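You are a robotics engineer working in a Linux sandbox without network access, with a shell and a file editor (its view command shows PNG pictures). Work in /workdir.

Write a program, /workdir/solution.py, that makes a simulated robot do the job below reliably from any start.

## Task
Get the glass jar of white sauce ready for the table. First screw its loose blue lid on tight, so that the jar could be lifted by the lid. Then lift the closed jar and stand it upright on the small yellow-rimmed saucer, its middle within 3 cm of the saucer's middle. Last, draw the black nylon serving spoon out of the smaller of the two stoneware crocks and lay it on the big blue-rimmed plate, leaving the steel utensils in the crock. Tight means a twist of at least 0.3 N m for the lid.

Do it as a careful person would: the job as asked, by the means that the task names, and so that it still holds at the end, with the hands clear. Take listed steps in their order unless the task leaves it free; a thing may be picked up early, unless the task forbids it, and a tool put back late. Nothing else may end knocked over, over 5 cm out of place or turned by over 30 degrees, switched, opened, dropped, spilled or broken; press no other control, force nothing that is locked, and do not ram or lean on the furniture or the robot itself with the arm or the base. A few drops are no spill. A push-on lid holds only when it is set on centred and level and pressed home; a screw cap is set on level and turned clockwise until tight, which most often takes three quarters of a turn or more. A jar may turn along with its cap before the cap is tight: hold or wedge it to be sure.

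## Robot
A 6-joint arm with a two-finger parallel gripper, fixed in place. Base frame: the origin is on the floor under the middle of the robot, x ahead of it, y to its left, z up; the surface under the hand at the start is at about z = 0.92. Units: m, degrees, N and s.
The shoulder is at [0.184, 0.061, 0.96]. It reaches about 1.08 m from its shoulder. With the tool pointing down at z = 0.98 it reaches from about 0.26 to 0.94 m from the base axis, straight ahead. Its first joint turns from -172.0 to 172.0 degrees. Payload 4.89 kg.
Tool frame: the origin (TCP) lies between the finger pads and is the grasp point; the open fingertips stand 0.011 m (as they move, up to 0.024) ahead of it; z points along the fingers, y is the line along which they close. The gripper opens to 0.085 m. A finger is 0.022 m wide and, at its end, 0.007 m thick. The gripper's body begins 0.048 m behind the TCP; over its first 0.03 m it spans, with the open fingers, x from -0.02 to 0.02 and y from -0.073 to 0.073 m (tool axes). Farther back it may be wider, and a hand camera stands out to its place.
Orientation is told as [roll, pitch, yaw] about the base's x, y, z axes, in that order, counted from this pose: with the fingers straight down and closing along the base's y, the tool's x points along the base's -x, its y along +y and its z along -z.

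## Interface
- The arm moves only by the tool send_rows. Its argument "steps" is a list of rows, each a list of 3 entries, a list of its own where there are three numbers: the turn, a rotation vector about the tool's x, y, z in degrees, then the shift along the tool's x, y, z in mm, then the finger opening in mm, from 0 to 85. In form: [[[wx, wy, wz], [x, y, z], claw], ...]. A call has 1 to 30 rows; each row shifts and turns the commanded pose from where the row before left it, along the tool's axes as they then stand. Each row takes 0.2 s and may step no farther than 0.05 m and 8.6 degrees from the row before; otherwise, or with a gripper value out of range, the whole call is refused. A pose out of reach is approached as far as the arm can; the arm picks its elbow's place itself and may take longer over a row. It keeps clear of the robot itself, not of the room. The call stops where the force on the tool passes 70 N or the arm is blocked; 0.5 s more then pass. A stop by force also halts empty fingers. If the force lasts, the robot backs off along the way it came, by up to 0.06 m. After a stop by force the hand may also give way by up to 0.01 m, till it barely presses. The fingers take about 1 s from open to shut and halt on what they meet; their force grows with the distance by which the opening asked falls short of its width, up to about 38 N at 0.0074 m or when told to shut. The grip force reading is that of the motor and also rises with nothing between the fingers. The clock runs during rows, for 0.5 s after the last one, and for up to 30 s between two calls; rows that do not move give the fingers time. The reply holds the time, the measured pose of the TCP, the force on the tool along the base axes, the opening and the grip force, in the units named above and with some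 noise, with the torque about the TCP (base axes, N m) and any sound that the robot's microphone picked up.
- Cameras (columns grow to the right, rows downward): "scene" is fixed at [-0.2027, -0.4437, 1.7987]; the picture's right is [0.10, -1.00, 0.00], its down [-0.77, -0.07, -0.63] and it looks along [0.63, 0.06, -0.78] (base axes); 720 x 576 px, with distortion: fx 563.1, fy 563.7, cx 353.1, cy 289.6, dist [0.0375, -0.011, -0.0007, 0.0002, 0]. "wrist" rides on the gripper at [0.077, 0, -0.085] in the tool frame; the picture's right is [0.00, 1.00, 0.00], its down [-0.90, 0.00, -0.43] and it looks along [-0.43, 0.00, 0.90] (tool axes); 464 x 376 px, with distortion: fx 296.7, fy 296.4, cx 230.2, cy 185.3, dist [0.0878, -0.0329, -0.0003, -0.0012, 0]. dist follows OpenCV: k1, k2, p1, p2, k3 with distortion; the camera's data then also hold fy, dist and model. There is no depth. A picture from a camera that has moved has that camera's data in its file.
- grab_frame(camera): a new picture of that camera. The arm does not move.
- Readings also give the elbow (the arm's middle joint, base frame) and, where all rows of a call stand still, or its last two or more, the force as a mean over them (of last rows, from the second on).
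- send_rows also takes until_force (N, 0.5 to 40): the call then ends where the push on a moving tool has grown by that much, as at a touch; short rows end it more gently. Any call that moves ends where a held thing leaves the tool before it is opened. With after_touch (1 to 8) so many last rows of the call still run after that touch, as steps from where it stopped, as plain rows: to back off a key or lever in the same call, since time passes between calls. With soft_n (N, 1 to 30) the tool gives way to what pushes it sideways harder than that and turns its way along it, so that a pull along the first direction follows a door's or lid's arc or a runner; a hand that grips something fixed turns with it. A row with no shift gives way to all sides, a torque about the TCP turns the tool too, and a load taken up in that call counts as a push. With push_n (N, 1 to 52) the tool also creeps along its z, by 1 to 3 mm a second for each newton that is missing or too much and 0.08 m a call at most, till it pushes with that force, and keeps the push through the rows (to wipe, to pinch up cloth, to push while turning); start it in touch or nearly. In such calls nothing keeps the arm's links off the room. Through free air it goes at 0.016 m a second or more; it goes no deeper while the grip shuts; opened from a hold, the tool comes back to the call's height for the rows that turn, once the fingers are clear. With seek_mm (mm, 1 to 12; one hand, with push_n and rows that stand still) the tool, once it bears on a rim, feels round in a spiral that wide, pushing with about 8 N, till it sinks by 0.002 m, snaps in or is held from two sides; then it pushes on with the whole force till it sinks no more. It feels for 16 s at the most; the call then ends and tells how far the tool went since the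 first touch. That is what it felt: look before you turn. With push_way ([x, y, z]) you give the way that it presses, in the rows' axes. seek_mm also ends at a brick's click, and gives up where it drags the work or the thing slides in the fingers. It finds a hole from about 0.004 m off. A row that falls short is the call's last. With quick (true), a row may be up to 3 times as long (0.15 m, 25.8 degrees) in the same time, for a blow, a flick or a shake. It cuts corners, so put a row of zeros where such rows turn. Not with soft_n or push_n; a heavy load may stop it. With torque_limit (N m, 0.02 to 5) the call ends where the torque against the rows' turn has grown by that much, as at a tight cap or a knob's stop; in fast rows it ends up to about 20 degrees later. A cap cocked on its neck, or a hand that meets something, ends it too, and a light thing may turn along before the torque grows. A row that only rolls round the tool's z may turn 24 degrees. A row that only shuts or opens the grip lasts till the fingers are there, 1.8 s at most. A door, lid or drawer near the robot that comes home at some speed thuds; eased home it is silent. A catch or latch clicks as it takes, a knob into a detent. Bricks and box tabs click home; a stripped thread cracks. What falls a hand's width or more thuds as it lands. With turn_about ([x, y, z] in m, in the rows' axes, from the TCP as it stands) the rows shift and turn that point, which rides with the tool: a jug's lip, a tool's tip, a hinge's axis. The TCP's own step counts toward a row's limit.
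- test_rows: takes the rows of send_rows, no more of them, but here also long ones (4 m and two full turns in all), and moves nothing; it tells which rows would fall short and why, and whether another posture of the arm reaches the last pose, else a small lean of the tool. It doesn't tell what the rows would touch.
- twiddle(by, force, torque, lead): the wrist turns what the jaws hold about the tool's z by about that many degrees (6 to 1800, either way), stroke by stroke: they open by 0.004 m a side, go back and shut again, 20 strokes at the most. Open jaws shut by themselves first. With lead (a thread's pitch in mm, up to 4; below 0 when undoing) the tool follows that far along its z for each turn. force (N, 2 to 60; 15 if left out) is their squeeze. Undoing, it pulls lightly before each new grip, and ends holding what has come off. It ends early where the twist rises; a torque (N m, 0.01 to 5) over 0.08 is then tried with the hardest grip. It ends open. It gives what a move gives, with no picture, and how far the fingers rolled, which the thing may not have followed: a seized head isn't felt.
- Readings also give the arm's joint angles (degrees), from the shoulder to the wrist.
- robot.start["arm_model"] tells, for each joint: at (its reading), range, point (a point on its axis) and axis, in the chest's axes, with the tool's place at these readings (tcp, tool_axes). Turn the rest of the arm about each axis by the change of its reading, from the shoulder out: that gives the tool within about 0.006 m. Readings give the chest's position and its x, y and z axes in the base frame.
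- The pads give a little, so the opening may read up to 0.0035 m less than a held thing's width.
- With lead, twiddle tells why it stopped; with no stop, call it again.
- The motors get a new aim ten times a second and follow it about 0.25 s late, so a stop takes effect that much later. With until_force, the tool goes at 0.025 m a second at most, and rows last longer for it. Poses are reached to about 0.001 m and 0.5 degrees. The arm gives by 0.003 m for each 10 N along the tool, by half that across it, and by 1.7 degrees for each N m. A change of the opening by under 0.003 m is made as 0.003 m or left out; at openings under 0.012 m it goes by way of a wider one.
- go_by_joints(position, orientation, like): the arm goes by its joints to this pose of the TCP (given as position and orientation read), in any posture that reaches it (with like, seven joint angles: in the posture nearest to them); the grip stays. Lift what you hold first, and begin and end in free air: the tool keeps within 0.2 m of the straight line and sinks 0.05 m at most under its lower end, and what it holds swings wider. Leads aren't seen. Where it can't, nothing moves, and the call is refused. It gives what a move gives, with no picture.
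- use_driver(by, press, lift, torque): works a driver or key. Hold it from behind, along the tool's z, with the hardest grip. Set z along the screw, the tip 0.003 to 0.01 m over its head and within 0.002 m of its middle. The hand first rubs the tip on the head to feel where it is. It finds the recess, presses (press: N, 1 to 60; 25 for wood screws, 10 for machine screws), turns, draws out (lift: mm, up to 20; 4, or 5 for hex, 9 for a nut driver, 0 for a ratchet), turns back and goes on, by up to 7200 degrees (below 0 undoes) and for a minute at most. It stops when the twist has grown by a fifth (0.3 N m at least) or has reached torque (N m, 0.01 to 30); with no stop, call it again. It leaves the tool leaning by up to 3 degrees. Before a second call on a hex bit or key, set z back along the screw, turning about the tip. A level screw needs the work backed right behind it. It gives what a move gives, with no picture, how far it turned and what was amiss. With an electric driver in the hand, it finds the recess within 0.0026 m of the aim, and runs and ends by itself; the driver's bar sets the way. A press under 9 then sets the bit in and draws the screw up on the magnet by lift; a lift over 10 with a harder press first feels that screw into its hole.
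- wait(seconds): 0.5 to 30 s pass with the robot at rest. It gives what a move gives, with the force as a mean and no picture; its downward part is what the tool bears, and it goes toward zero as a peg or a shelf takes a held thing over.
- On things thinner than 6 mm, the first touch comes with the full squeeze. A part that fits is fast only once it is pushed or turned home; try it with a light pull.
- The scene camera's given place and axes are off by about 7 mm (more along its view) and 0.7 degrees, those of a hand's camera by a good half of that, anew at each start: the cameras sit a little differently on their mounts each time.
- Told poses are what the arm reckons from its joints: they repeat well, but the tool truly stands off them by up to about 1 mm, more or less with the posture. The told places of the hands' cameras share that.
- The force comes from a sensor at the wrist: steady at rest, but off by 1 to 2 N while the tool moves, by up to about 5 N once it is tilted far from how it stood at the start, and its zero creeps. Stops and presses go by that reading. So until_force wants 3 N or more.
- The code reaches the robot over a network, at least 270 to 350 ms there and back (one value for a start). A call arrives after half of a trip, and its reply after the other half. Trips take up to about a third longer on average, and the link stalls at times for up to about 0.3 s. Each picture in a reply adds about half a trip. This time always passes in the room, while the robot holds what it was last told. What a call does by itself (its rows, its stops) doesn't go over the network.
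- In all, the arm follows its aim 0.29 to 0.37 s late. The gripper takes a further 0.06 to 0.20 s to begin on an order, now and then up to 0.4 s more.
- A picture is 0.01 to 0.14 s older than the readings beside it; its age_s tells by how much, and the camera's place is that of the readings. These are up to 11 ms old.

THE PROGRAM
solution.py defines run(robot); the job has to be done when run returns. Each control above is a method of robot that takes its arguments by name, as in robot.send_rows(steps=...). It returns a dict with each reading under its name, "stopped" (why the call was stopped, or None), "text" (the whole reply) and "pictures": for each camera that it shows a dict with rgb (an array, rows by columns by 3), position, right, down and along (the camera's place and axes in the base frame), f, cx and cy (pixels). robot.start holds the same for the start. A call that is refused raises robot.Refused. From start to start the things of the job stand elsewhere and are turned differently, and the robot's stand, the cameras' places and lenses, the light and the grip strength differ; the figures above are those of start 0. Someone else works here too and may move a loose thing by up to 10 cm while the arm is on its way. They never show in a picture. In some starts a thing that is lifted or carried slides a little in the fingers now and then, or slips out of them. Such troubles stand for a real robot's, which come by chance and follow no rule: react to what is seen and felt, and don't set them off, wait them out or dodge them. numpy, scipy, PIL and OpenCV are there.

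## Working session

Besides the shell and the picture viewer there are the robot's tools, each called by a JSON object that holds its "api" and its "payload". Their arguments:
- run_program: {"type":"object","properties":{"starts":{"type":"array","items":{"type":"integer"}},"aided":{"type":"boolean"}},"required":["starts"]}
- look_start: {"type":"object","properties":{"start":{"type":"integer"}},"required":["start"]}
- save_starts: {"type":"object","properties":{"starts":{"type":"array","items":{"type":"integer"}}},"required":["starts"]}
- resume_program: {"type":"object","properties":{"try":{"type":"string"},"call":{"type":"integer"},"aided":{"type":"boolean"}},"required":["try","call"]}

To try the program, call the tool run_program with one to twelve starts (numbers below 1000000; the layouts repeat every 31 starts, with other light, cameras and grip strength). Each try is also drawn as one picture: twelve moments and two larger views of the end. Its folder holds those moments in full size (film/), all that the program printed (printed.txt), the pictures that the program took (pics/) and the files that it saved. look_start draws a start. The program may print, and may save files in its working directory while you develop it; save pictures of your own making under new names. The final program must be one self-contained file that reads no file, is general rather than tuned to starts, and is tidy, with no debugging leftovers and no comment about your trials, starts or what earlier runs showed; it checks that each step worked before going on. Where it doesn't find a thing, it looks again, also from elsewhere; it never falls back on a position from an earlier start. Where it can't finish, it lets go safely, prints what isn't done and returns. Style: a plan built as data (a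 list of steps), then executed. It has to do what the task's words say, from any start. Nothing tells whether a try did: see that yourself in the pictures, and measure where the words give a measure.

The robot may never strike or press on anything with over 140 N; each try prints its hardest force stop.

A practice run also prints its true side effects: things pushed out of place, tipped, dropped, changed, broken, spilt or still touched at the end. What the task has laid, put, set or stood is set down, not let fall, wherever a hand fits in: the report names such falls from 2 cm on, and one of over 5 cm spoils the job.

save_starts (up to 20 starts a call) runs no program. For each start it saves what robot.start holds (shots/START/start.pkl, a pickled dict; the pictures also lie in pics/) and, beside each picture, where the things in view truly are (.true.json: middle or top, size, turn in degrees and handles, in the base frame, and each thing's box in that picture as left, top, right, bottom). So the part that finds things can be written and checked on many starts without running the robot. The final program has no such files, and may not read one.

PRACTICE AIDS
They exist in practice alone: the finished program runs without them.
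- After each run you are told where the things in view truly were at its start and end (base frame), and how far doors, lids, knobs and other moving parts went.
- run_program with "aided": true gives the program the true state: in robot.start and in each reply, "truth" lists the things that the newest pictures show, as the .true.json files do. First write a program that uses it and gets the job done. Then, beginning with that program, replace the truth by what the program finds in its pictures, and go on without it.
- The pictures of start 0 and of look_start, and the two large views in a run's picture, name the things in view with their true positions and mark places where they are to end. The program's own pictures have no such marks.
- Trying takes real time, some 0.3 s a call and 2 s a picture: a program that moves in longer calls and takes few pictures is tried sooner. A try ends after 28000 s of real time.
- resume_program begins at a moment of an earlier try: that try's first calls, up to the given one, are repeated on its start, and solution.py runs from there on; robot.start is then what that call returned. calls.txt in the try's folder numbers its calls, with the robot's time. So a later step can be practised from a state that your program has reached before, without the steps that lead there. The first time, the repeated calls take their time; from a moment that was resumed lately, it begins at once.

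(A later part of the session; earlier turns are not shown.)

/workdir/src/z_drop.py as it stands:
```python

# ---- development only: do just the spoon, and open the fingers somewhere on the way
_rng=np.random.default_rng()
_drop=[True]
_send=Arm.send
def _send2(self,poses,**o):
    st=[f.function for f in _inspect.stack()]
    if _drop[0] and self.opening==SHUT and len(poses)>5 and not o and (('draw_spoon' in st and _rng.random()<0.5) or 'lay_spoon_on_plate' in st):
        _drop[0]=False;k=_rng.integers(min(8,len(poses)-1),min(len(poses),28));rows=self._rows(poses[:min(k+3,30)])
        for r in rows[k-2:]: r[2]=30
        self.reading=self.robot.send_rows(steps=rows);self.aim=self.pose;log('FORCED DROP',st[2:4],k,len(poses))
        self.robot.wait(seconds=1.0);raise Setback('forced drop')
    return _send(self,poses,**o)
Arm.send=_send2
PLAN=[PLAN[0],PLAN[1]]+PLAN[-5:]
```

View /workdir/v/a.png

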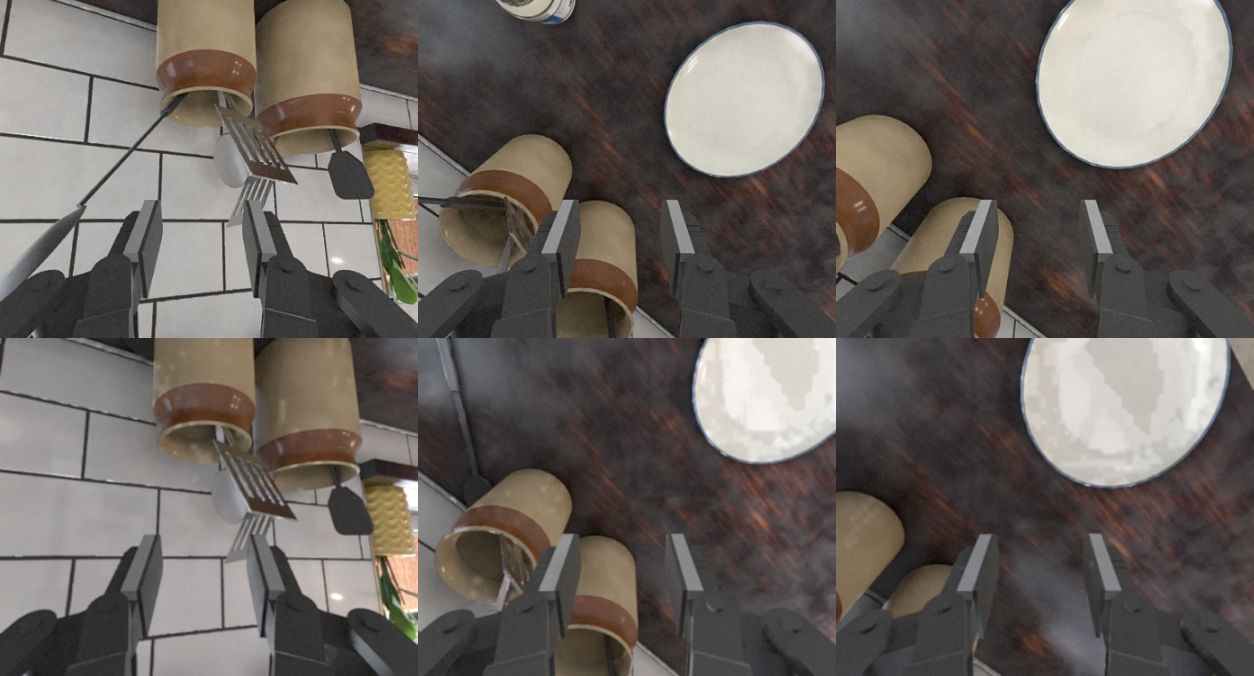

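```bash
cd /workdir && wc -l src/*.py && cat mk.sh && cat src/a_head.py
```

```text
  354 src/a_head.py
   53 src/b_stub.py
  352 src/b_vision.py
  690 src/c_job.py
   46 src/z_debug.py
   15 src/z_drop.py
   50 src/z_eyes.py
 1560 total
#!/bin/bash
# usage: mk.sh stub|debug|final
cd /workdir
case $1 in
 drop) cat src/a_head.py src/b_vision.py src/c_job.py src/z_debug.py src/z_eyes.py src/z_drop.py > solution.py;;
 debug) cat src/a_head.py src/b_vision.py src/c_job.py src/z_debug.py src/z_eyes.py > solution.py;;
 final) cat src/a_head.py src/b_vision.py src/c_job.py > solution.py;;
esac
python3 -c "import solution"
"""Screw the lid on the sauce jar, stand the jar on the saucer, lay the black spoon on the plate.

All lengths are in metres and all angles in degrees, in the robot's base frame unless a name says
otherwise. The job is the list PLAN at the end of the file; run() works through it.
"""
from collections import Counter, namedtuple
from contextlib import suppress
from copy import copy

import cv2
import numpy as np
from scipy.fft import fft2, ifft2
from scipy.ndimage import gaussian_filter, map_coordinates
from scipy.optimize import least_squares
from scipy.spatial.distance import cdist
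from scipy.spatial.transform import Rotation

# ---------------------------------------------------------------- the things and the hand

COUNTER_Z = 0.92
LID_RADIUS, LID_HEIGHT = 0.0303, 0.014
JAR_RADIUS, JAR_HEIGHT, CLOSED_JAR_HEIGHT = 0.038, 0.158, 0.162
LID_RESTING_HEIGHT = 0.164              # top of a lid that sits on the neck, not yet screwed down
SAUCER_FLOOR, PLATE_FLOOR = 0.007, 0.010
SPOON_LENGTH = 0.338
BOWL_HALF = np.array([0.044, 0.0265, 0.0045])   # half length, width and thickness of the spoon's bowl
SHAFT_END, SHAFT_HALF, GRIP_HALF = 0.177, 0.0045, 0.0085        # its handle widens this far from the bowl
NECK = 0.055                            # the spoon is held this far from the middle of its bowl
SMALL_CROCK_HEIGHT, CROCK_FLOOR_RADIUS = 0.191, 0.052
WALL_GAP = 0.085                        # the crocks' middles stand at least this far before the wall
COUNTER_DEPTH = 0.58                    # and the counter reaches at least this far out from it
MUGS_Z, MUGS_DEPTH = COUNTER_Z + 0.47, 0.13     # mugs hang on that wall from this height on

# The room that each thing takes up, as upright cylinders: (part, radius, bottom, top).
BULK = {
    "jar": [("jar", JAR_RADIUS, 0, 0.17)],
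    "saucer": [("saucer", 0.07, 0, 0.019)],
    "plate": [("plate", 0.125, 0, 0.024)],
    "crock": [("crock", 0.068, 0, 0.195), ("utensils", 0.09, 0.19, 0.25), ("utensils", 0.12, 0.25, 0.32)],
    "big crock": [("big crock", 0.082, 0, 0.21), ("utensils", 0.12, 0.21, 0.35)],
}

OPEN, SHUT = 85, 0                      # finger openings, mm
PALM = 0.0475                           # the open hand bears on a lid this far behind the TCP
CAMERA_PLACE = np.array([0.077, 0.0, -0.085])
CAMERA_AXES = np.column_stack([[0, 1, 0], [-0.9035, 0, -0.4287], [-0.4287, 0, 0.9035]])
WORK_POSTURE = [-45, -5, 0, 80, 75, 90, 0]      # elbow up, wrist down, roll in mid range
TRAVEL_Z = COUNTER_Z + 0.210            # the hand and a held lid pass over the jar at this height
HIGH_Z = COUNTER_Z + 0.39               # and over the utensils in the crocks at this one

TIGHT = 0.38                            # N m; the 0.3 that is asked for, with a margin
PALM_PUSH = 46                          # N; keeps the jar from turning along up to about 0.55 N m

UP = np.array([0.0, 0.0, 1.0])


class Setback(Exception):
    """A step did not work. `resume` names the step to go back to (default: the same one)."""

    def __init__(self, message, resume=None):
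        super().__init__(message)
        self.resume = resume


# ---------------------------------------------------------------- geometry

Pose = namedtuple("Pose", "p R")        # place of the TCP; the tool's axes as columns
TOOL_DOWN = np.diag([-1.0, 1.0, -1.0])


def unit(v):
    v = np.asarray(v, float)
    return v / np.linalg.norm(v)


def turn(axis, degrees):
    return cv2.Rodrigues(unit(axis) * np.radians(degrees))[0]


def angle_between(R1, R2):
    return np.degrees(Rotation.from_matrix(R1.T @ R2).magnitude())


def at(xy, z):
    return np.array([xy[0], xy[1], z], float)


def heading(degrees):
    return np.array([np.cos(np.radians(degrees)), np.sin(np.radians(degrees)), 0.0])


def bearing(v):
    return np.degrees(np.arctan2(v[1], v[0]))


def wrapped(degrees):
    return (degrees + 180) % 360 - 180


def gap(a, b):
    """Level distance between two places."""
    return float(np.hypot(a[0] - b[0], a[1] - b[1]))


def basis(first, towards):
    """Right-handed axes: the first as given, the second as near to `towards` as it can be."""
    x = unit(first)
    y = unit(towards - x * (x @ towards))
    return np.column_stack([x, y, np.cross(x, y)])


def tool_axes(z, x_towards):
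    return basis(z, x_towards)[:, [1, 2, 0]]


def down(side, lean=0):
    """Fingers down, with the hand's camera on the bearing `side`; a lean tips them towards that side."""
    return tool_axes(-UP, heading(side)) @ turn([0, 1, 0], lean)


def shifted(pose, shift):
    return Pose(pose.p + shift, pose.R)


def camera_at(place, R):
    return Pose(place - R @ CAMERA_PLACE, R)


def camera_over(xy, z, side, lean=10, roll=0):
    """The hand's camera straight above a place; the lean brings that place well into its picture."""
    return camera_at(at(xy, z), down(side, lean) @ turn([1, 0, 0], roll))


def camera_facing(place, target):
    """The hand's camera aimed at a target, hanging under the hand."""
    along, lower, right = basis(target - place, UP).T
    axes = np.column_stack([-right, lower, along])
    return camera_at(place, Rotation.from_matrix(axes @ CAMERA_AXES.T).as_matrix())


def backed(pose, distance):
    return shifted(pose, -distance * pose.R[:, 2])


def at_height(pose, z):
    return Pose(at(pose.p, z), pose.R)


def raised(pose, z):
    return at_height(pose, max(pose.p[2], z))


def swung(pose, centre, R):
    return Pose(centre + R @ (pose.p - centre), R @ pose.R)


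def line(start, goal, step=0.04, swing=8.0, long_way=False, around=None):
    """Poses on the way to the goal, each at most `step` and `swing` from the one before.

    The way is straight, or else an arc about the upright through the place `around`.
    """
    sweep, centre = 0.0, start.p
    if around is not None:
        sweep, centre = wrapped(bearing(goal.p - around) - bearing(start.p - around)), around
    goal = swung(goal, centre, turn(UP, -sweep))
    rotation = Rotation.from_matrix(start.R.T @ goal.R).as_rotvec()
    if long_way:
        rotation = rotation * (1 - 2 * np.pi / max(np.linalg.norm(rotation), 1e-6))
    shift = goal.p - start.p
    length = np.hypot(np.linalg.norm(shift), np.radians(sweep) * max(gap(start.p, centre), gap(goal.p, centre)))
    count = int(np.ceil(max(1, length / step, (np.degrees(np.linalg.norm(rotation)) + abs(sweep)) / swing)))
    return [swung(Pose(start.p + shift * t, start.R @ cv2.Rodrigues(rotation * t)[0]), centre, turn(UP, sweep * t))
            for t in np.arange(1, count + 1) / count]


def polyline(poses, **pace):
    return [pose for a, b in zip(poses, poses[1:]) for pose in line(a, b, **pace)]


def beads(a, b, count, radius):
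    """Balls (x, y, z, radius) along a rod."""
    return np.column_stack([np.linspace(a, b, count), np.full(count, radius)])


def seen_from(frame, pose):
    return Pose(frame.R.T @ (pose.p - frame.p), frame.R.T @ pose.R)


def placed(balls, pose):
    return np.column_stack([balls[:, :3] @ pose.R.T + pose.p, balls[:, 3]])


# ---------------------------------------------------------------- the arm

def fingertips(opening):
    """How far the fingertips stand ahead of the TCP at this opening (m)."""
    return float(np.interp(opening, [0, 0.02, 0.042, 0.06, 0.07, 0.085],
                           [0.024, 0.024, 0.022, 0.0187, 0.016, 0.011]))


def hand_balls(opening):
    """The two fingers (three each), the hand's body and its camera (the last two) as balls in the tool frame."""
    half = opening / 2
    finger = [(0, half + 0.004, 0.008, 0.012), (0, half + 0.012, -0.025, 0.018),
              (0, 0.04 + 0.3 * half, -0.065, 0.022)]
    body = [(0, 0, -0.09, 0.04), (0, 0, -0.14, 0.045), (0, 0, -0.19, 0.045),
            (0.082, 0, -0.097, 0.028), (0.06, 0, -0.118, 0.02)]
    return np.array(finger + [(x, -y, z, r) for x, y, z, r in finger] + body)


class Linkage:
    """The arm's kinematics, to foresee reach, joint limits and where the links will be."""

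    def __init__(self, start):
        model = start["arm_model"]
        origin, axes = np.array(start["chest position"]), np.array(start["chest axes"]).T
        self.zero = np.array(model["at"])
        self.low, self.high = np.array(model["range"]).T
        self.points = np.array(model["point"]) @ axes.T + origin
        self.axes = np.array(model["axis"]) @ axes.T
        self.tool = Pose(axes @ model["tcp"] + origin, axes @ np.array(model["tool_axes"]).T)
        self.foot = at(self.points[0], 0)

    def forward(self, joints):
        """The tool's pose, and a point and the direction of each joint's axis."""
        R, t, points, axes = np.eye(3), np.zeros(3), [], []
        for point, axis, angle in zip(self.points, self.axes, np.radians(joints - self.zero)):
            points.append(R @ point + t)
            axes.append(R @ axis)
            Q = cv2.Rodrigues(axes[-1] * angle)[0]
            R, t = Q @ R, Q @ (t - points[-1]) + points[-1]
        return Pose(R @ self.tool.p + t, R @ self.tool.R), np.array(points), np.array(axes)

    def play(self, joints):
        """How far the joints are from their ends, and the wrist from flipping over (degrees)."""
        ends = np.minimum(joints - self.low, self.high - joints)[self.high > self.low]
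        return min(ends.min(), 80 - abs(joints[5] - 90))

    def inverse(self, pose, joints):
        """Joint angles for the pose, near the given ones; None where it is out of reach."""
        joints = np.array(joints, float)
        for _ in range(40):
            now, points, axes = self.forward(joints)
            error = np.r_[pose.p - now.p, 0.3 * Rotation.from_matrix(pose.R @ now.R.T).as_rotvec()]
            if np.linalg.norm(error) < 1e-3:
                return joints if self.play(joints) > 0 else None
            J = np.vstack([np.cross(axes, now.p - points).T, 0.3 * axes.T])
            change = J.T @ np.linalg.solve(J @ J.T + 1e-4 * np.eye(6), error)
            joints += np.degrees(change) / max(1.0, np.abs(change).max() / 0.3)
        return None

    def balls(self, joints):
        """The column and long links, and the wrist, as balls."""
        _, points, axes = self.forward(np.array(joints, float))
        shoulder, elbow, wrist1, wrist2, wrist3 = points[2:]
        across = axes[1]
        links = np.vstack([beads(points[0] - 0.15 * UP, points[0], 3, 0.08),
                           beads(shoulder, elbow, 9, 0.062),
                           beads(elbow - 0.13 * across, wrist1, 9, 0.05)])
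        wrist = np.vstack([beads(wrist1 - 0.02 * across, wrist2, 4, 0.05), beads(wrist2, wrist3, 3, 0.05)])
        return links, wrist


class Arm:
    """Sends poses to the robot as rows and keeps track of the commanded pose and the readings."""

    def __init__(self, robot):
        self.robot = robot
        self.linkage = Linkage(robot.start)
        self.reading = robot.start
        self.aim = self.pose
        self.opening = round(min(OPEN, 1000 * self.width))

    @property
    def pose(self):
        R = Rotation.from_euler("xyz", self.reading["orientation"], degrees=True).as_matrix()
        return Pose(np.array(self.reading["position"]), R @ TOOL_DOWN)

    @property
    def joints(self):
        return np.array(self.reading["joint angles"])

    @property
    def width(self):
        return self.reading["gripper_width"]

    @property
    def twist(self):
        """The torque against a clockwise turn of the downward tool (N m)."""
        return self.reading["ft_torque"][2]

    def _call(self, rows, aim, **options):
        self.reading = self.robot.send_rows(steps=rows, **options)
        pose = self.pose
        stopped = self.reading["stopped"]
        give = 0.002 + 0.0004 * np.linalg.norm(self.reading["force"])
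        near = np.linalg.norm(pose.p - aim.p) < give and not stopped and "push_n" not in options
        self.aim = Pose(aim.p if near else pose.p, aim.R if angle_between(aim.R, pose.R) < 0.9 else pose.R)
        if stopped and "left the tool" in stopped and self.opening == SHUT:
            raise Setback("the held thing slipped out of the fingers")
        return stopped

    def _rows(self, poses):
        return [[Rotation.from_matrix(last.R.T @ pose.R).as_rotvec(degrees=True).tolist(),
                 (1000 * last.R.T @ (pose.p - last.p)).tolist(), self.opening]
                for last, pose in zip([self.aim] + poses, poses)]

    def can_follow(self, poses):
        """Whether the robot finds these poses within reach and clear of its own body."""
        some = [poses[k] for k in np.linspace(0, len(poses) - 1, min(len(poses), 30)).round().astype(int)]
        return "row" not in str(self.robot.test_rows(steps=self._rows(some)).get("would fall short"))

    def send(self, poses, **options):
        """Go through the poses; gives the reason where the robot stopped short of the last."""
        for first in range(0, len(poses), 30):
            some = poses[first:first + 30]
            stopped = self._call(self._rows(some), some[-1], **options)
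            if stopped:
                return stopped
        return None

    def follow(self, poses):
        stopped = self.send(poses)
        if stopped or np.linalg.norm(self.pose.p - poses[-1].p) > 0.008:
            raise Setback(f"the arm did not get where it was sent ({stopped or 'it fell short'})")

    def go(self, goal, **pace):
        self.follow(line(self.aim, goal, **pace))

    def feel(self, shift, force, step=0.003):
        """Move by at most `shift` until something pushes back; tells whether it did."""
        return bool(self.send(line(self.aim, shifted(self.aim, shift), step), until_force=force))

    def press(self, push, degrees=0.0, rows=6, **options):
        """Push along the tool's z while rolling round it (clockwise, seen from above)."""
        aim = Pose(self.aim.p, self.aim.R @ turn(UP, degrees))
        return self._call([[[0, 0, degrees / rows], [0, 0, 0], self.opening]] * rows, aim, push_n=push, **options)

    def fingers(self, opening):
        self.opening = opening
        self._call([[[0, 0, 0], [0, 0, 0], opening]], self.aim)

    def burden(self):
        """The weight that the resting tool bears (N)."""
        self.reading = self.robot.wait(seconds=1.0)
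        return -self.reading["force"][2]

    def change_posture(self, goal, joints):
        angles = Rotation.from_matrix(goal.R @ TOOL_DOWN).as_euler("xyz", degrees=True)
        self.reading = self.robot.go_by_joints(position=goal.p.tolist(), orientation=angles.tolist(),
                                               like=[float(j) for j in joints])
        self.aim = self.pose
```

```bash
cd /workdir && cat src/b_vision.py
```

```text
# ---------------------------------------------------------------- seeing

# A round, upright thing: the map in which it stands out, and the lower and the upper rim of its
# outline in pictures, as (radius, height over the counter).
Shape = namedtuple("Shape", "tone lower upper")

LID = Shape("blue", (0.0294, -0.003), (0.0292, 0.0115))
LID_ON_JAR = Shape("blue", (0.0294, 0.1465), (0.0292, 0.161))
JAR = Shape("bright", (0.037, 0.004), (0.036, 0.11))
JAR_MOUTH = Shape("bright", (0.024, 0.14), (0.024, 0.14))
SAUCER = Shape("bright", (0.0695, 0.014), (0.0695, 0.014))
PLATE = Shape("bright", (0.1215, 0.02), (0.1215, 0.02))
CROCK = Shape("tan", (0.064, 0.002), (0.066, 0.15))
BIG_CROCK = Shape("tan", (0.078, 0.002), (0.08, 0.16))

LIKELY = 0.45                           # a thing counts as seen where this share of its outline shows
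LYING_LIKELY = 0.18                     # the lying spoon's faint outline has to match by this much
BANDS = (10, 6, 4)                      # pixels within which edges are sought, pass by pass
BLUR = 0.3                              # pixels by which a light thing spreads over a dark ground
HOLD_BIAS = np.array([0.0006, 0, 0])    # a held lid shows this much farther from the camera than it is
MOUNT_SPREAD = np.array([0.004] * 3 + [0.007] * 3)      # how far the camera may sit off (m, rad)


class View:
    """A picture of the hand's camera, as maps in which a step of 1 is a clear contrast."""

    def __init__(self, picture, camera, hand, screen):
        self.camera, self.hand = camera, hand
        self.told = Pose(np.array(picture["position"]),
                         np.column_stack([picture["right"], picture["down"], picture["along"]]))
        self.K = np.array([[picture["f"], 0, picture["cx"]], [0, picture["fy"], picture["cy"]], [0, 0, 1]])
        self.dist = np.array(picture["dist"], float)
        rgb = cv2.GaussianBlur(np.asarray(picture["rgb"], np.float32), (0, 0), 0.8)
        lit = rgb[rgb.min(2) >= np.median(rgb.min(2))] + 1
        red, green, blue = np.moveaxis(rgb / np.median(lit / lit[:, 1:2], 0), 2, 0)
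        self.maps = {"bright": np.log(rgb.max(2) + 15) / 0.45,
                     "blue": np.clip((blue - 1.08 * red - 5) / 22, 0, 1),
                     "tan": (green - blue) / (green + blue + 25) / 0.1}
        self.sharp = {"bright": [rgb.max(2)], "blue": [blue - red, 0.7 * blue], "tan": [green - blue]}
        self.size = np.array(red.shape[::-1])
        self.clear = self.clear_of(screen)

    def clear_of(self, balls):
        """Which pixels are not covered by these balls (given in the tool frame)."""
        columns, rows = np.meshgrid(*(np.arange(0, n, 4.0) for n in self.size))
        camera = seen_from(self.hand, self.pose())
        rays = self.rays(np.stack([columns, rows], -1)) @ camera.R.T
        rays /= np.linalg.norm(rays, axis=-1, keepdims=True)
        towards = balls[:, :3] - camera.p
        covered = rays @ towards.T > np.sqrt(np.maximum(np.sum(towards ** 2, 1) - balls[:, 3] ** 2, 0))
        return cv2.dilate(covered.any(-1).astype(np.uint8), np.ones((3, 3), np.uint8)) == 0

    def pose(self, mount=None):
        """Where the camera truly was, given how it sits on its mount."""
        mount = self.camera.mount if mount is None else mount
        return Pose(self.told.p + self.told.R @ mount[:3], self.told.R @ cv2.Rodrigues(mount[3:])[0])

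    def rays(self, pixels):
        flat = cv2.undistortPoints(pixels.reshape(-1, 1, 2).astype(float), self.K, self.dist).reshape(pixels.shape)
        return np.concatenate([flat, np.ones(flat.shape[:-1] + (1,))], -1)

    def project(self, points):
        """The pixels of these places; far outside the picture for places that the camera cannot see."""
        pose = self.pose()
        X, Y, Z = np.moveaxis((points - pose.p) @ pose.R, -1, 0)
        x, y = X / np.maximum(Z, 1e-3), Y / np.maximum(Z, 1e-3)
        r2 = np.minimum(x * x + y * y, 2.0)
        k1, k2, p1, p2, k3 = self.dist
        radial = 1 + r2 * (k1 + r2 * (k2 + r2 * k3))
        u = x * radial + 2 * p1 * x * y + p2 * (r2 + 2 * x * x)
        v = y * radial + 2 * p2 * x * y + p1 * (r2 + 2 * y * y)
        return np.stack([u, v], -1) * np.diag(self.K)[:2] + self.K[:2, 2]

    def shows(self, pixels):
        inside = np.all((pixels >= 1) & (pixels < self.size - 2), -1)
        cells = (np.clip(pixels, 0, self.size - 1) / 4).astype(int)
        return inside & self.clear[cells[..., 1], cells[..., 0]]


def sample(image, pixels):
    return map_coordinates(image, [pixels[..., 1], pixels[..., 0]], order=1, mode="nearest")


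def outline(shape, places, eye, count):
    """A shape's outline at each place, as seen from the eye.

    Gives, for each of its points, the spot on the axis, the way out from it, the radius there
    and whether it does lie on the outline.
    """
    (r0, z0), (r1, z1) = shape.lower, shape.upper
    offset = (eye - places)[:, None]
    distance, facing = np.hypot(offset[..., 0], offset[..., 1]), np.arctan2(offset[..., 1], offset[..., 0])
    tangent = np.arccos(np.minimum(r1 / np.maximum(distance, 1e-6), 1))
    around = np.linspace(-np.pi, np.pi, count, endpoint=False) + 0 * tangent
    levels = np.linspace(0, 1, int(count * (z1 - z0) / (8 * r1)) + 2)[1:-1] + 0 * tangent
    angles = facing + np.hstack([around, tangent + 0 * levels, -tangent + 0 * levels])
    share = np.hstack([np.abs(around) >= tangent, levels, levels])
    counts = np.hstack([np.ones(around.shape, bool)] + [(distance > 2 * r1) & (levels > 0)] * 2)
    axis = places[:, None] + (COUNTER_Z + z0 + share * (z1 - z0))[..., None] * UP
    return axis, np.stack([np.cos(angles), np.sin(angles), 0 * angles], -1), r0 + share * (r1 - r0), counts


def likeness(shape, views, places, band, doubt):
    """For each place, the share of the shape's outline there that the pictures bear out."""
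    support, seen = np.zeros(len(places)), np.zeros(len(places))
    for view in views:
        middles = view.project(places + (COUNTER_Z + shape.lower[1]) * UP)
        near = np.flatnonzero(np.all(np.abs(middles - view.size / 2) < 0.7 * view.size, 1))
        axis, out, radius, counts = outline(shape, places[near], view.pose().p, 32)
        inner, outer = (view.project(axis + (radius + step)[..., None] * out) for step in (-band, band))
        counts &= view.shows(inner) & view.shows(outer)
        tone = view.maps[shape.tone]
        support[near] += np.sum(counts * np.clip(sample(tone, inner) - sample(tone, outer), -1, 1), 1)
        seen[near] += counts.sum(1)
    return support / (seen + doubt)


def grid(middle, reach, step):
    x, y = np.meshgrid(*[np.arange(-reach, reach + step / 2, step)] * 2)
    return at(middle, 0) + np.column_stack([x.ravel(), y.ravel(), 0 * x.ravel()])[np.hypot(x, y).ravel() <= reach]


Edges = namedtuple("Edges", "view rays z radius")


def edges(shape, view, place, band):
    """The steepest steps in the picture across the shape's outline, within a band of pixels."""
    eye = view.pose().p
    axis, out, radius, counts = (part[0] for part in outline(shape, place[None], eye, 120))
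    steps = np.linspace(-band, band, 41) * np.linalg.norm(axis - eye, axis=1).mean() / view.K[0, 0]
    pixels = view.project(axis[:, None] + (radius[:, None] + steps)[..., None] * out[:, None])
    images = view.sharp[shape.tone] if band == BANDS[-1] else [view.maps[shape.tone]]
    drop = np.max([-np.gradient(sample(image, pixels), axis=1) for image in images], 0)
    peak = np.argmax(drop, 1)
    weights = np.maximum(drop - 0.6 * drop.max(1, keepdims=True), 0) * (np.abs(np.arange(41) - peak[:, None]) < 50 / band)
    tone = sample(view.maps[shape.tone], pixels)
    counts &= view.shows(pixels).all(1) & (peak > 1) & (peak < 39) & (np.ptp(tone, axis=1) > 0.3) & weights.any(1)
    found = np.sum(pixels * weights[..., None], 1)[counts] / weights[counts].sum(1, keepdims=True)
    rays = view.rays(found) if len(found) else np.zeros((0, 3))
    return Edges(view, rays, axis[counts, 2] - place[2], radius[counts])


def misfit(found, place, mount=None):
    """By how many pixels these edges lie outside the outline of a shape at that place."""
    pose = found.view.pose(mount)
    rays = found.rays @ pose.R.T
    depth = (found.z + place[2] - pose.p[2]) / rays[:, 2]
    spots = pose.p + depth[:, None] * rays - place
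    out = spots[:, :2] / np.hypot(spots[:, :1], spots[:, 1:2])
    slant = np.hypot(1, np.sum(out * rays[:, :2], 1) / rays[:, 2])
    return (np.hypot(spots[:, 0], spots[:, 1]) - found.radius) / slant * found.view.K[0, 0] / depth - BLUR


def robust_fit(residuals, first, scale):
    return least_squares(residuals, first, loss="cauchy", f_scale=0.7, x_scale=scale).x


def polish(shape, views, place, free=2):
    """Fit a shape's place (with three free values: its height too) to the edges in the pictures."""
    place = np.array(place, float)
    for band in BANDS:
        found = [edges(shape, view, place, band) for view in views]
        if sum(len(part.z) for part in found) < 20:
            return None if band == BANDS[0] else place
        place[:free] = robust_fit(lambda x: np.concatenate([misfit(part, np.r_[x, place[free:]]) for part in found]),
                                  place[:free], 0.001)
    return place


def centre_of_rings(shape, views, place):
    """The place about which the rings of a jar, seen from straight above, run most truly."""
    spokes = np.array([heading(angle) for angle in range(0, 360, 5)])
    rings = np.arange(0.018, 0.04, 0.0004)[:, None, None] * spokes + (COUNTER_Z + shape.upper[1]) * UP
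    for reach, step in ((0.007, 0.001), (0.001, 0.0002)):
        places = grid(place, reach, step)
        tones = sample(views[0].maps[shape.tone], views[0].project(places[:, None, None] + rings))
        steps = np.clip(np.diff(tones, axis=1), -0.3, 0.3)
        place = places[np.argmax(np.sum(steps.mean(2) ** 2, 1))]
    return place


def locate(shape, views, near):
    """The place of a thing that is thought to stand near the given one; None if it does not show."""
    places = grid(near, 0.13, 0.004)
    scores = likeness(shape, views, places, 0.006, doubt=8)
    if scores.max() < LIKELY:
        return None
    return (centre_of_rings if shape is JAR_MOUTH else polish)(shape, views, places[np.argmax(scores)])


def find_crocks(views, foot):
    """The two crocks by name, told apart by which size fits where; empty unless both show."""
    places = grid(foot, 1.05, 0.008)
    small, big = (likeness(shape, views, places, 0.007, doubt=14) for shape in (CROCK, BIG_CROCK))
    here = np.linalg.norm(places - places[np.argmax(small + big)], axis=1) < 0.1
    small, big = max((small * here, big * ~here), (small * ~here, big * here),
                     key=lambda pair: pair[0].max() + pair[1].max())
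    found = {"crock": polish(CROCK, views, places[np.argmax(small)]),
             "big crock": polish(BIG_CROCK, views, places[np.argmax(big)])}
    return found if min(small.max(), big.max()) > LIKELY and all(p is not None for p in found.values()) else {}


def find_thing(shape, views, foot, crocks, needed):
    """Search the whole counter, but for where the crocks stand, for a shape."""
    places = grid(foot, 1.0, 0.008)
    places = places[cdist(places, crocks).min(1) > 0.06 + shape.lower[0]]
    scores = likeness(shape, views, places, 0.007, doubt=14)
    return polish(shape, views, places[np.argmax(scores)]) if scores.max() > needed else None


def lid_in_hand(view):
    """The middle of the held lid's top in the tool frame."""
    upright = Pose(at((0, 0), COUNTER_Z + LID_HEIGHT), TOOL_DOWN)
    camera = seen_from(view.hand, view.told)
    view = copy(view)
    view.hand, view.told = upright, Pose(upright.p + upright.R @ camera.p, upright.R @ camera.R)
    view.clear = view.clear_of(np.array([[0, y, 0.008, 0.015] for y in (-0.036, 0.036)]))
    places = np.vstack([grid((0, 0), 0.014, 0.002) + z * UP for z in np.arange(-0.016, 0.022, 0.002)])
    scores = likeness(LID, [view], places, 0.003, doubt=4)
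    place = polish(LID, [view], places[np.argmax(scores)], free=3)
    if scores.max() < LIKELY or place is None:
        raise Setback("the lid does not show between the fingers")
    return upright.R.T @ place + HOLD_BIAS


def spoon_likeness(views, bowls, axes, band):
    """How well the pictures bear out a black spoon with its bowl at each place and with these axes."""
    angles = np.linspace(0, 2 * np.pi, 20, endpoint=False)
    circle = np.column_stack([np.cos(angles), np.sin(angles)])
    support, seen = 0.0, 0.0
    for view in views:
        middle = view.project(bowls)[:, None]
        spans = np.swapaxes(axes, 1, 2) * BOWL_HALF[:, None]
        spans = (view.project(bowls[:, None] + spans) - view.project(bowls[:, None] - spans)) / 2
        ellipse = np.linalg.cholesky(np.swapaxes(spans, 1, 2) @ spans + 1e-6 * np.eye(2))
        rim, out = circle @ np.swapaxes(ellipse, 1, 2), circle @ np.linalg.inv(ellipse)
        out /= np.linalg.norm(out, axis=2, keepdims=True)
        inner = middle + rim * (1 - np.minimum(0.7, band / np.sum(rim * out, 2, keepdims=True)))
        outer = middle + rim + band * out
        handle = view.project(bowls[:, None] - np.array([0.05, 0.058, 0.066])[:, None] * axes[:, None, :, 0])
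        across = spans[:, :1, ::-1] * [1, -1] / np.linalg.norm(spans[:, :1], axis=2, keepdims=True)
        across *= band + 0.2 * np.linalg.norm(across @ ellipse, axis=2, keepdims=True)
        inner, outer = np.hstack([inner, handle, handle]), np.hstack([outer, handle + across, handle - across])
        counts = view.shows(inner) & view.shows(outer)
        tone = view.maps["bright"]
        support += np.sum(counts * np.tanh(sample(tone, outer) - sample(tone, inner)), 1)
        seen += counts.sum(1)
    return support / np.maximum(seen, 20 * len(views))


def refit_spoon(views, spoon, spread=0.003):
    """Improve a spoon's pose by trying ever smaller changes to it; gives the score too."""
    chance = np.random.default_rng(0)
    for scale in np.geomspace(1, 0.1, 14):
        changes = chance.normal(size=(400, 6)) * scale * spread * [1, 1, 1, 60, 25, 25]
        changes[0] = 0
        bowls = spoon.p + changes[:, :3]
        axes = spoon.R @ Rotation.from_rotvec(changes[:, 3:]).as_matrix()
        scores = spoon_likeness(views, bowls, axes, band=2.0)
        spoon = Pose(bowls[np.argmax(scores)], axes[np.argmax(scores)])
    return scores.max(), spoon


def find_spoon(views, crock):
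    """The black spoon that leans in the crock: the middle of its bowl and its axes (length, width, face)."""
    places = grid(crock, 0.12, 0.005)
    leaning = (places - crock) * (1 + CROCK_FLOOR_RADIUS / np.linalg.norm(places - crock + 1e-6, axis=1)[:, None])
    reach = SPOON_LENGTH - BOWL_HALF[0]
    rise = np.sqrt(reach ** 2 - np.sum(leaning ** 2, 1))[:, None] * UP
    bowls = places + rise + (COUNTER_Z + 0.008) * UP
    upright = np.array([basis(axis, np.array([1.0, 0, 0])) for axis in leaning + rise])
    tries = [(bowls + lift * UP, upright @ turn([1, 0, 0], roll)) for roll in range(0, 180, 20) for lift in (0, 0.01)]
    bowls, axes = (np.concatenate(part) for part in zip(*tries))
    scores = spoon_likeness(views, bowls, axes, band=4.0)
    fits = []
    for _ in range(3):
        best = np.argmax(scores)
        fits.append(refit_spoon(views, Pose(bowls[best], axes[best]), spread=0.005))
        scores[np.linalg.norm(bowls - bowls[best], axis=1) < 0.025] = -1
    score, spoon = max(fits, key=lambda fit: fit[0])
    return spoon if score > LIKELY + 0.1 else None


def edge_field(image, faint):
    """Where an image has sharp edges and which way they run, whichever side of them is the lighter."""
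    along_rows, along_columns = np.gradient(image)
    slope = along_columns + 1j * along_rows
    return (slope ** 2 / (np.abs(slope) ** 2 + faint ** 2)).astype(np.complex64)


def find_lying_spoon(view, near, wall, plate):
    """The spoon where it lies on the counter or the plate, told from the dark wood by its sharp outline.

    The picture is straightened as if seen from above; bowl and handle are tried at every place and turn.
    Gives the best match and its pose.
    """
    cells = np.stack(np.meshgrid(*[0.002 * np.arange(-192, 192)] * 2, [0.0]), -1)[:, :, 0]
    on_counter = np.abs((near + cells - wall[0]) @ wall[1] - COUNTER_DEPTH / 2) < COUNTER_DEPTH / 2
    heights = COUNTER_Z + np.array([0.006, 0.026])
    on_plate = np.linalg.norm(near + cells - plate, axis=-1) < PLATE.upper[0] - 0.01
    pixels = [view.project(at(near, z) + cells) for z in heights]
    fields = np.array([on_counter * view.shows(part) * edge_field(sample(view.maps["bright"], part), 0.08)
                       for part in pixels])
    fields = fft2(fields - gaussian_filter(fields, (0, 5, 5)))
    best, spoon, to_bowl = -np.inf, None, SPOON_LENGTH / 2 - BOWL_HALF[0]
    for angle in range(0, 360, 2):
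        axes = basis(heading(angle), heading(angle + 90))
        along, across = cells @ axes[:, 0] - to_bowl, np.abs(cells @ axes[:, 1])
        bowl = np.hypot(along / BOWL_HALF[0], across / BOWL_HALF[1]) < 1
        handle = ((along < -BOWL_HALF[0]) & (along > BOWL_HALF[0] - SPOON_LENGTH)
                  & (across < np.where(along < -SHAFT_END, GRIP_HALF, SHAFT_HALF)))
        stencils = [edge_field(cv2.GaussianBlur(np.float32(part), (0, 0), 0.6), 0.2) for part in (bowl, handle)]
        scores = np.min([ifft2(fields * fft2(np.fft.ifftshift(stencil)).conj()).real / np.abs(stencil).sum()
                         for stencil in stencils], 0)
        scores = np.where(on_plate, scores[1], scores[0])
        if scores.max() > best:
            cell = np.unravel_index(np.argmax(scores), scores.shape)
            middle = at(near, heights[int(on_plate[cell])]) + cells[cell]
            best, spoon = scores.max(), Pose(middle + to_bowl * axes[:, 0], axes)
    return best, spoon


class Camera:
    """The hand's camera, and what is known of how it sits on its mount."""

    def __init__(self, robot, arm):
        self.robot, self.arm = robot, arm
        self.mount = np.zeros(6)

    def look(self, load=()):
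        picture = self.robot.grab_frame(camera="wrist")["pictures"]["wrist"]
        return View(picture, self, self.arm.pose, np.vstack([hand_balls(self.arm.width)[:-2], *load]))

    def calibrate(self, views, near):
        """Fit the mount and the lid's place to views of the lid from several sides; gives that place."""
        def residuals(x):
            return np.concatenate([misfit(part, at(x[6:], 0), x[:6]) for part in found] + [x[:6] / MOUNT_SPREAD])

        before, places = self.mount, [locate(LID, [view], near) for view in views]
        if all(place is not None for place in places):
            x = np.r_[before, np.mean(places, 0)[:2]]
            for band in BANDS:
                found = [edges(LID, view, place, band) for view, place in zip(views, places)]
                x = robust_fit(residuals, least_squares(residuals, x, x_scale=0.001).x, 0.001)
                self.mount, places = x[:6], [at(x[6:], 0)] * len(views)
            misfits = [np.abs(misfit(part, places[0])) for part in found]
            if all(np.sum(part < 1) > 50 for part in misfits) and np.all(np.abs(self.mount) < 5 * MOUNT_SPREAD):
                return places[0]
        self.mount = before
        raise Setback("the views of the lid do not agree")
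```

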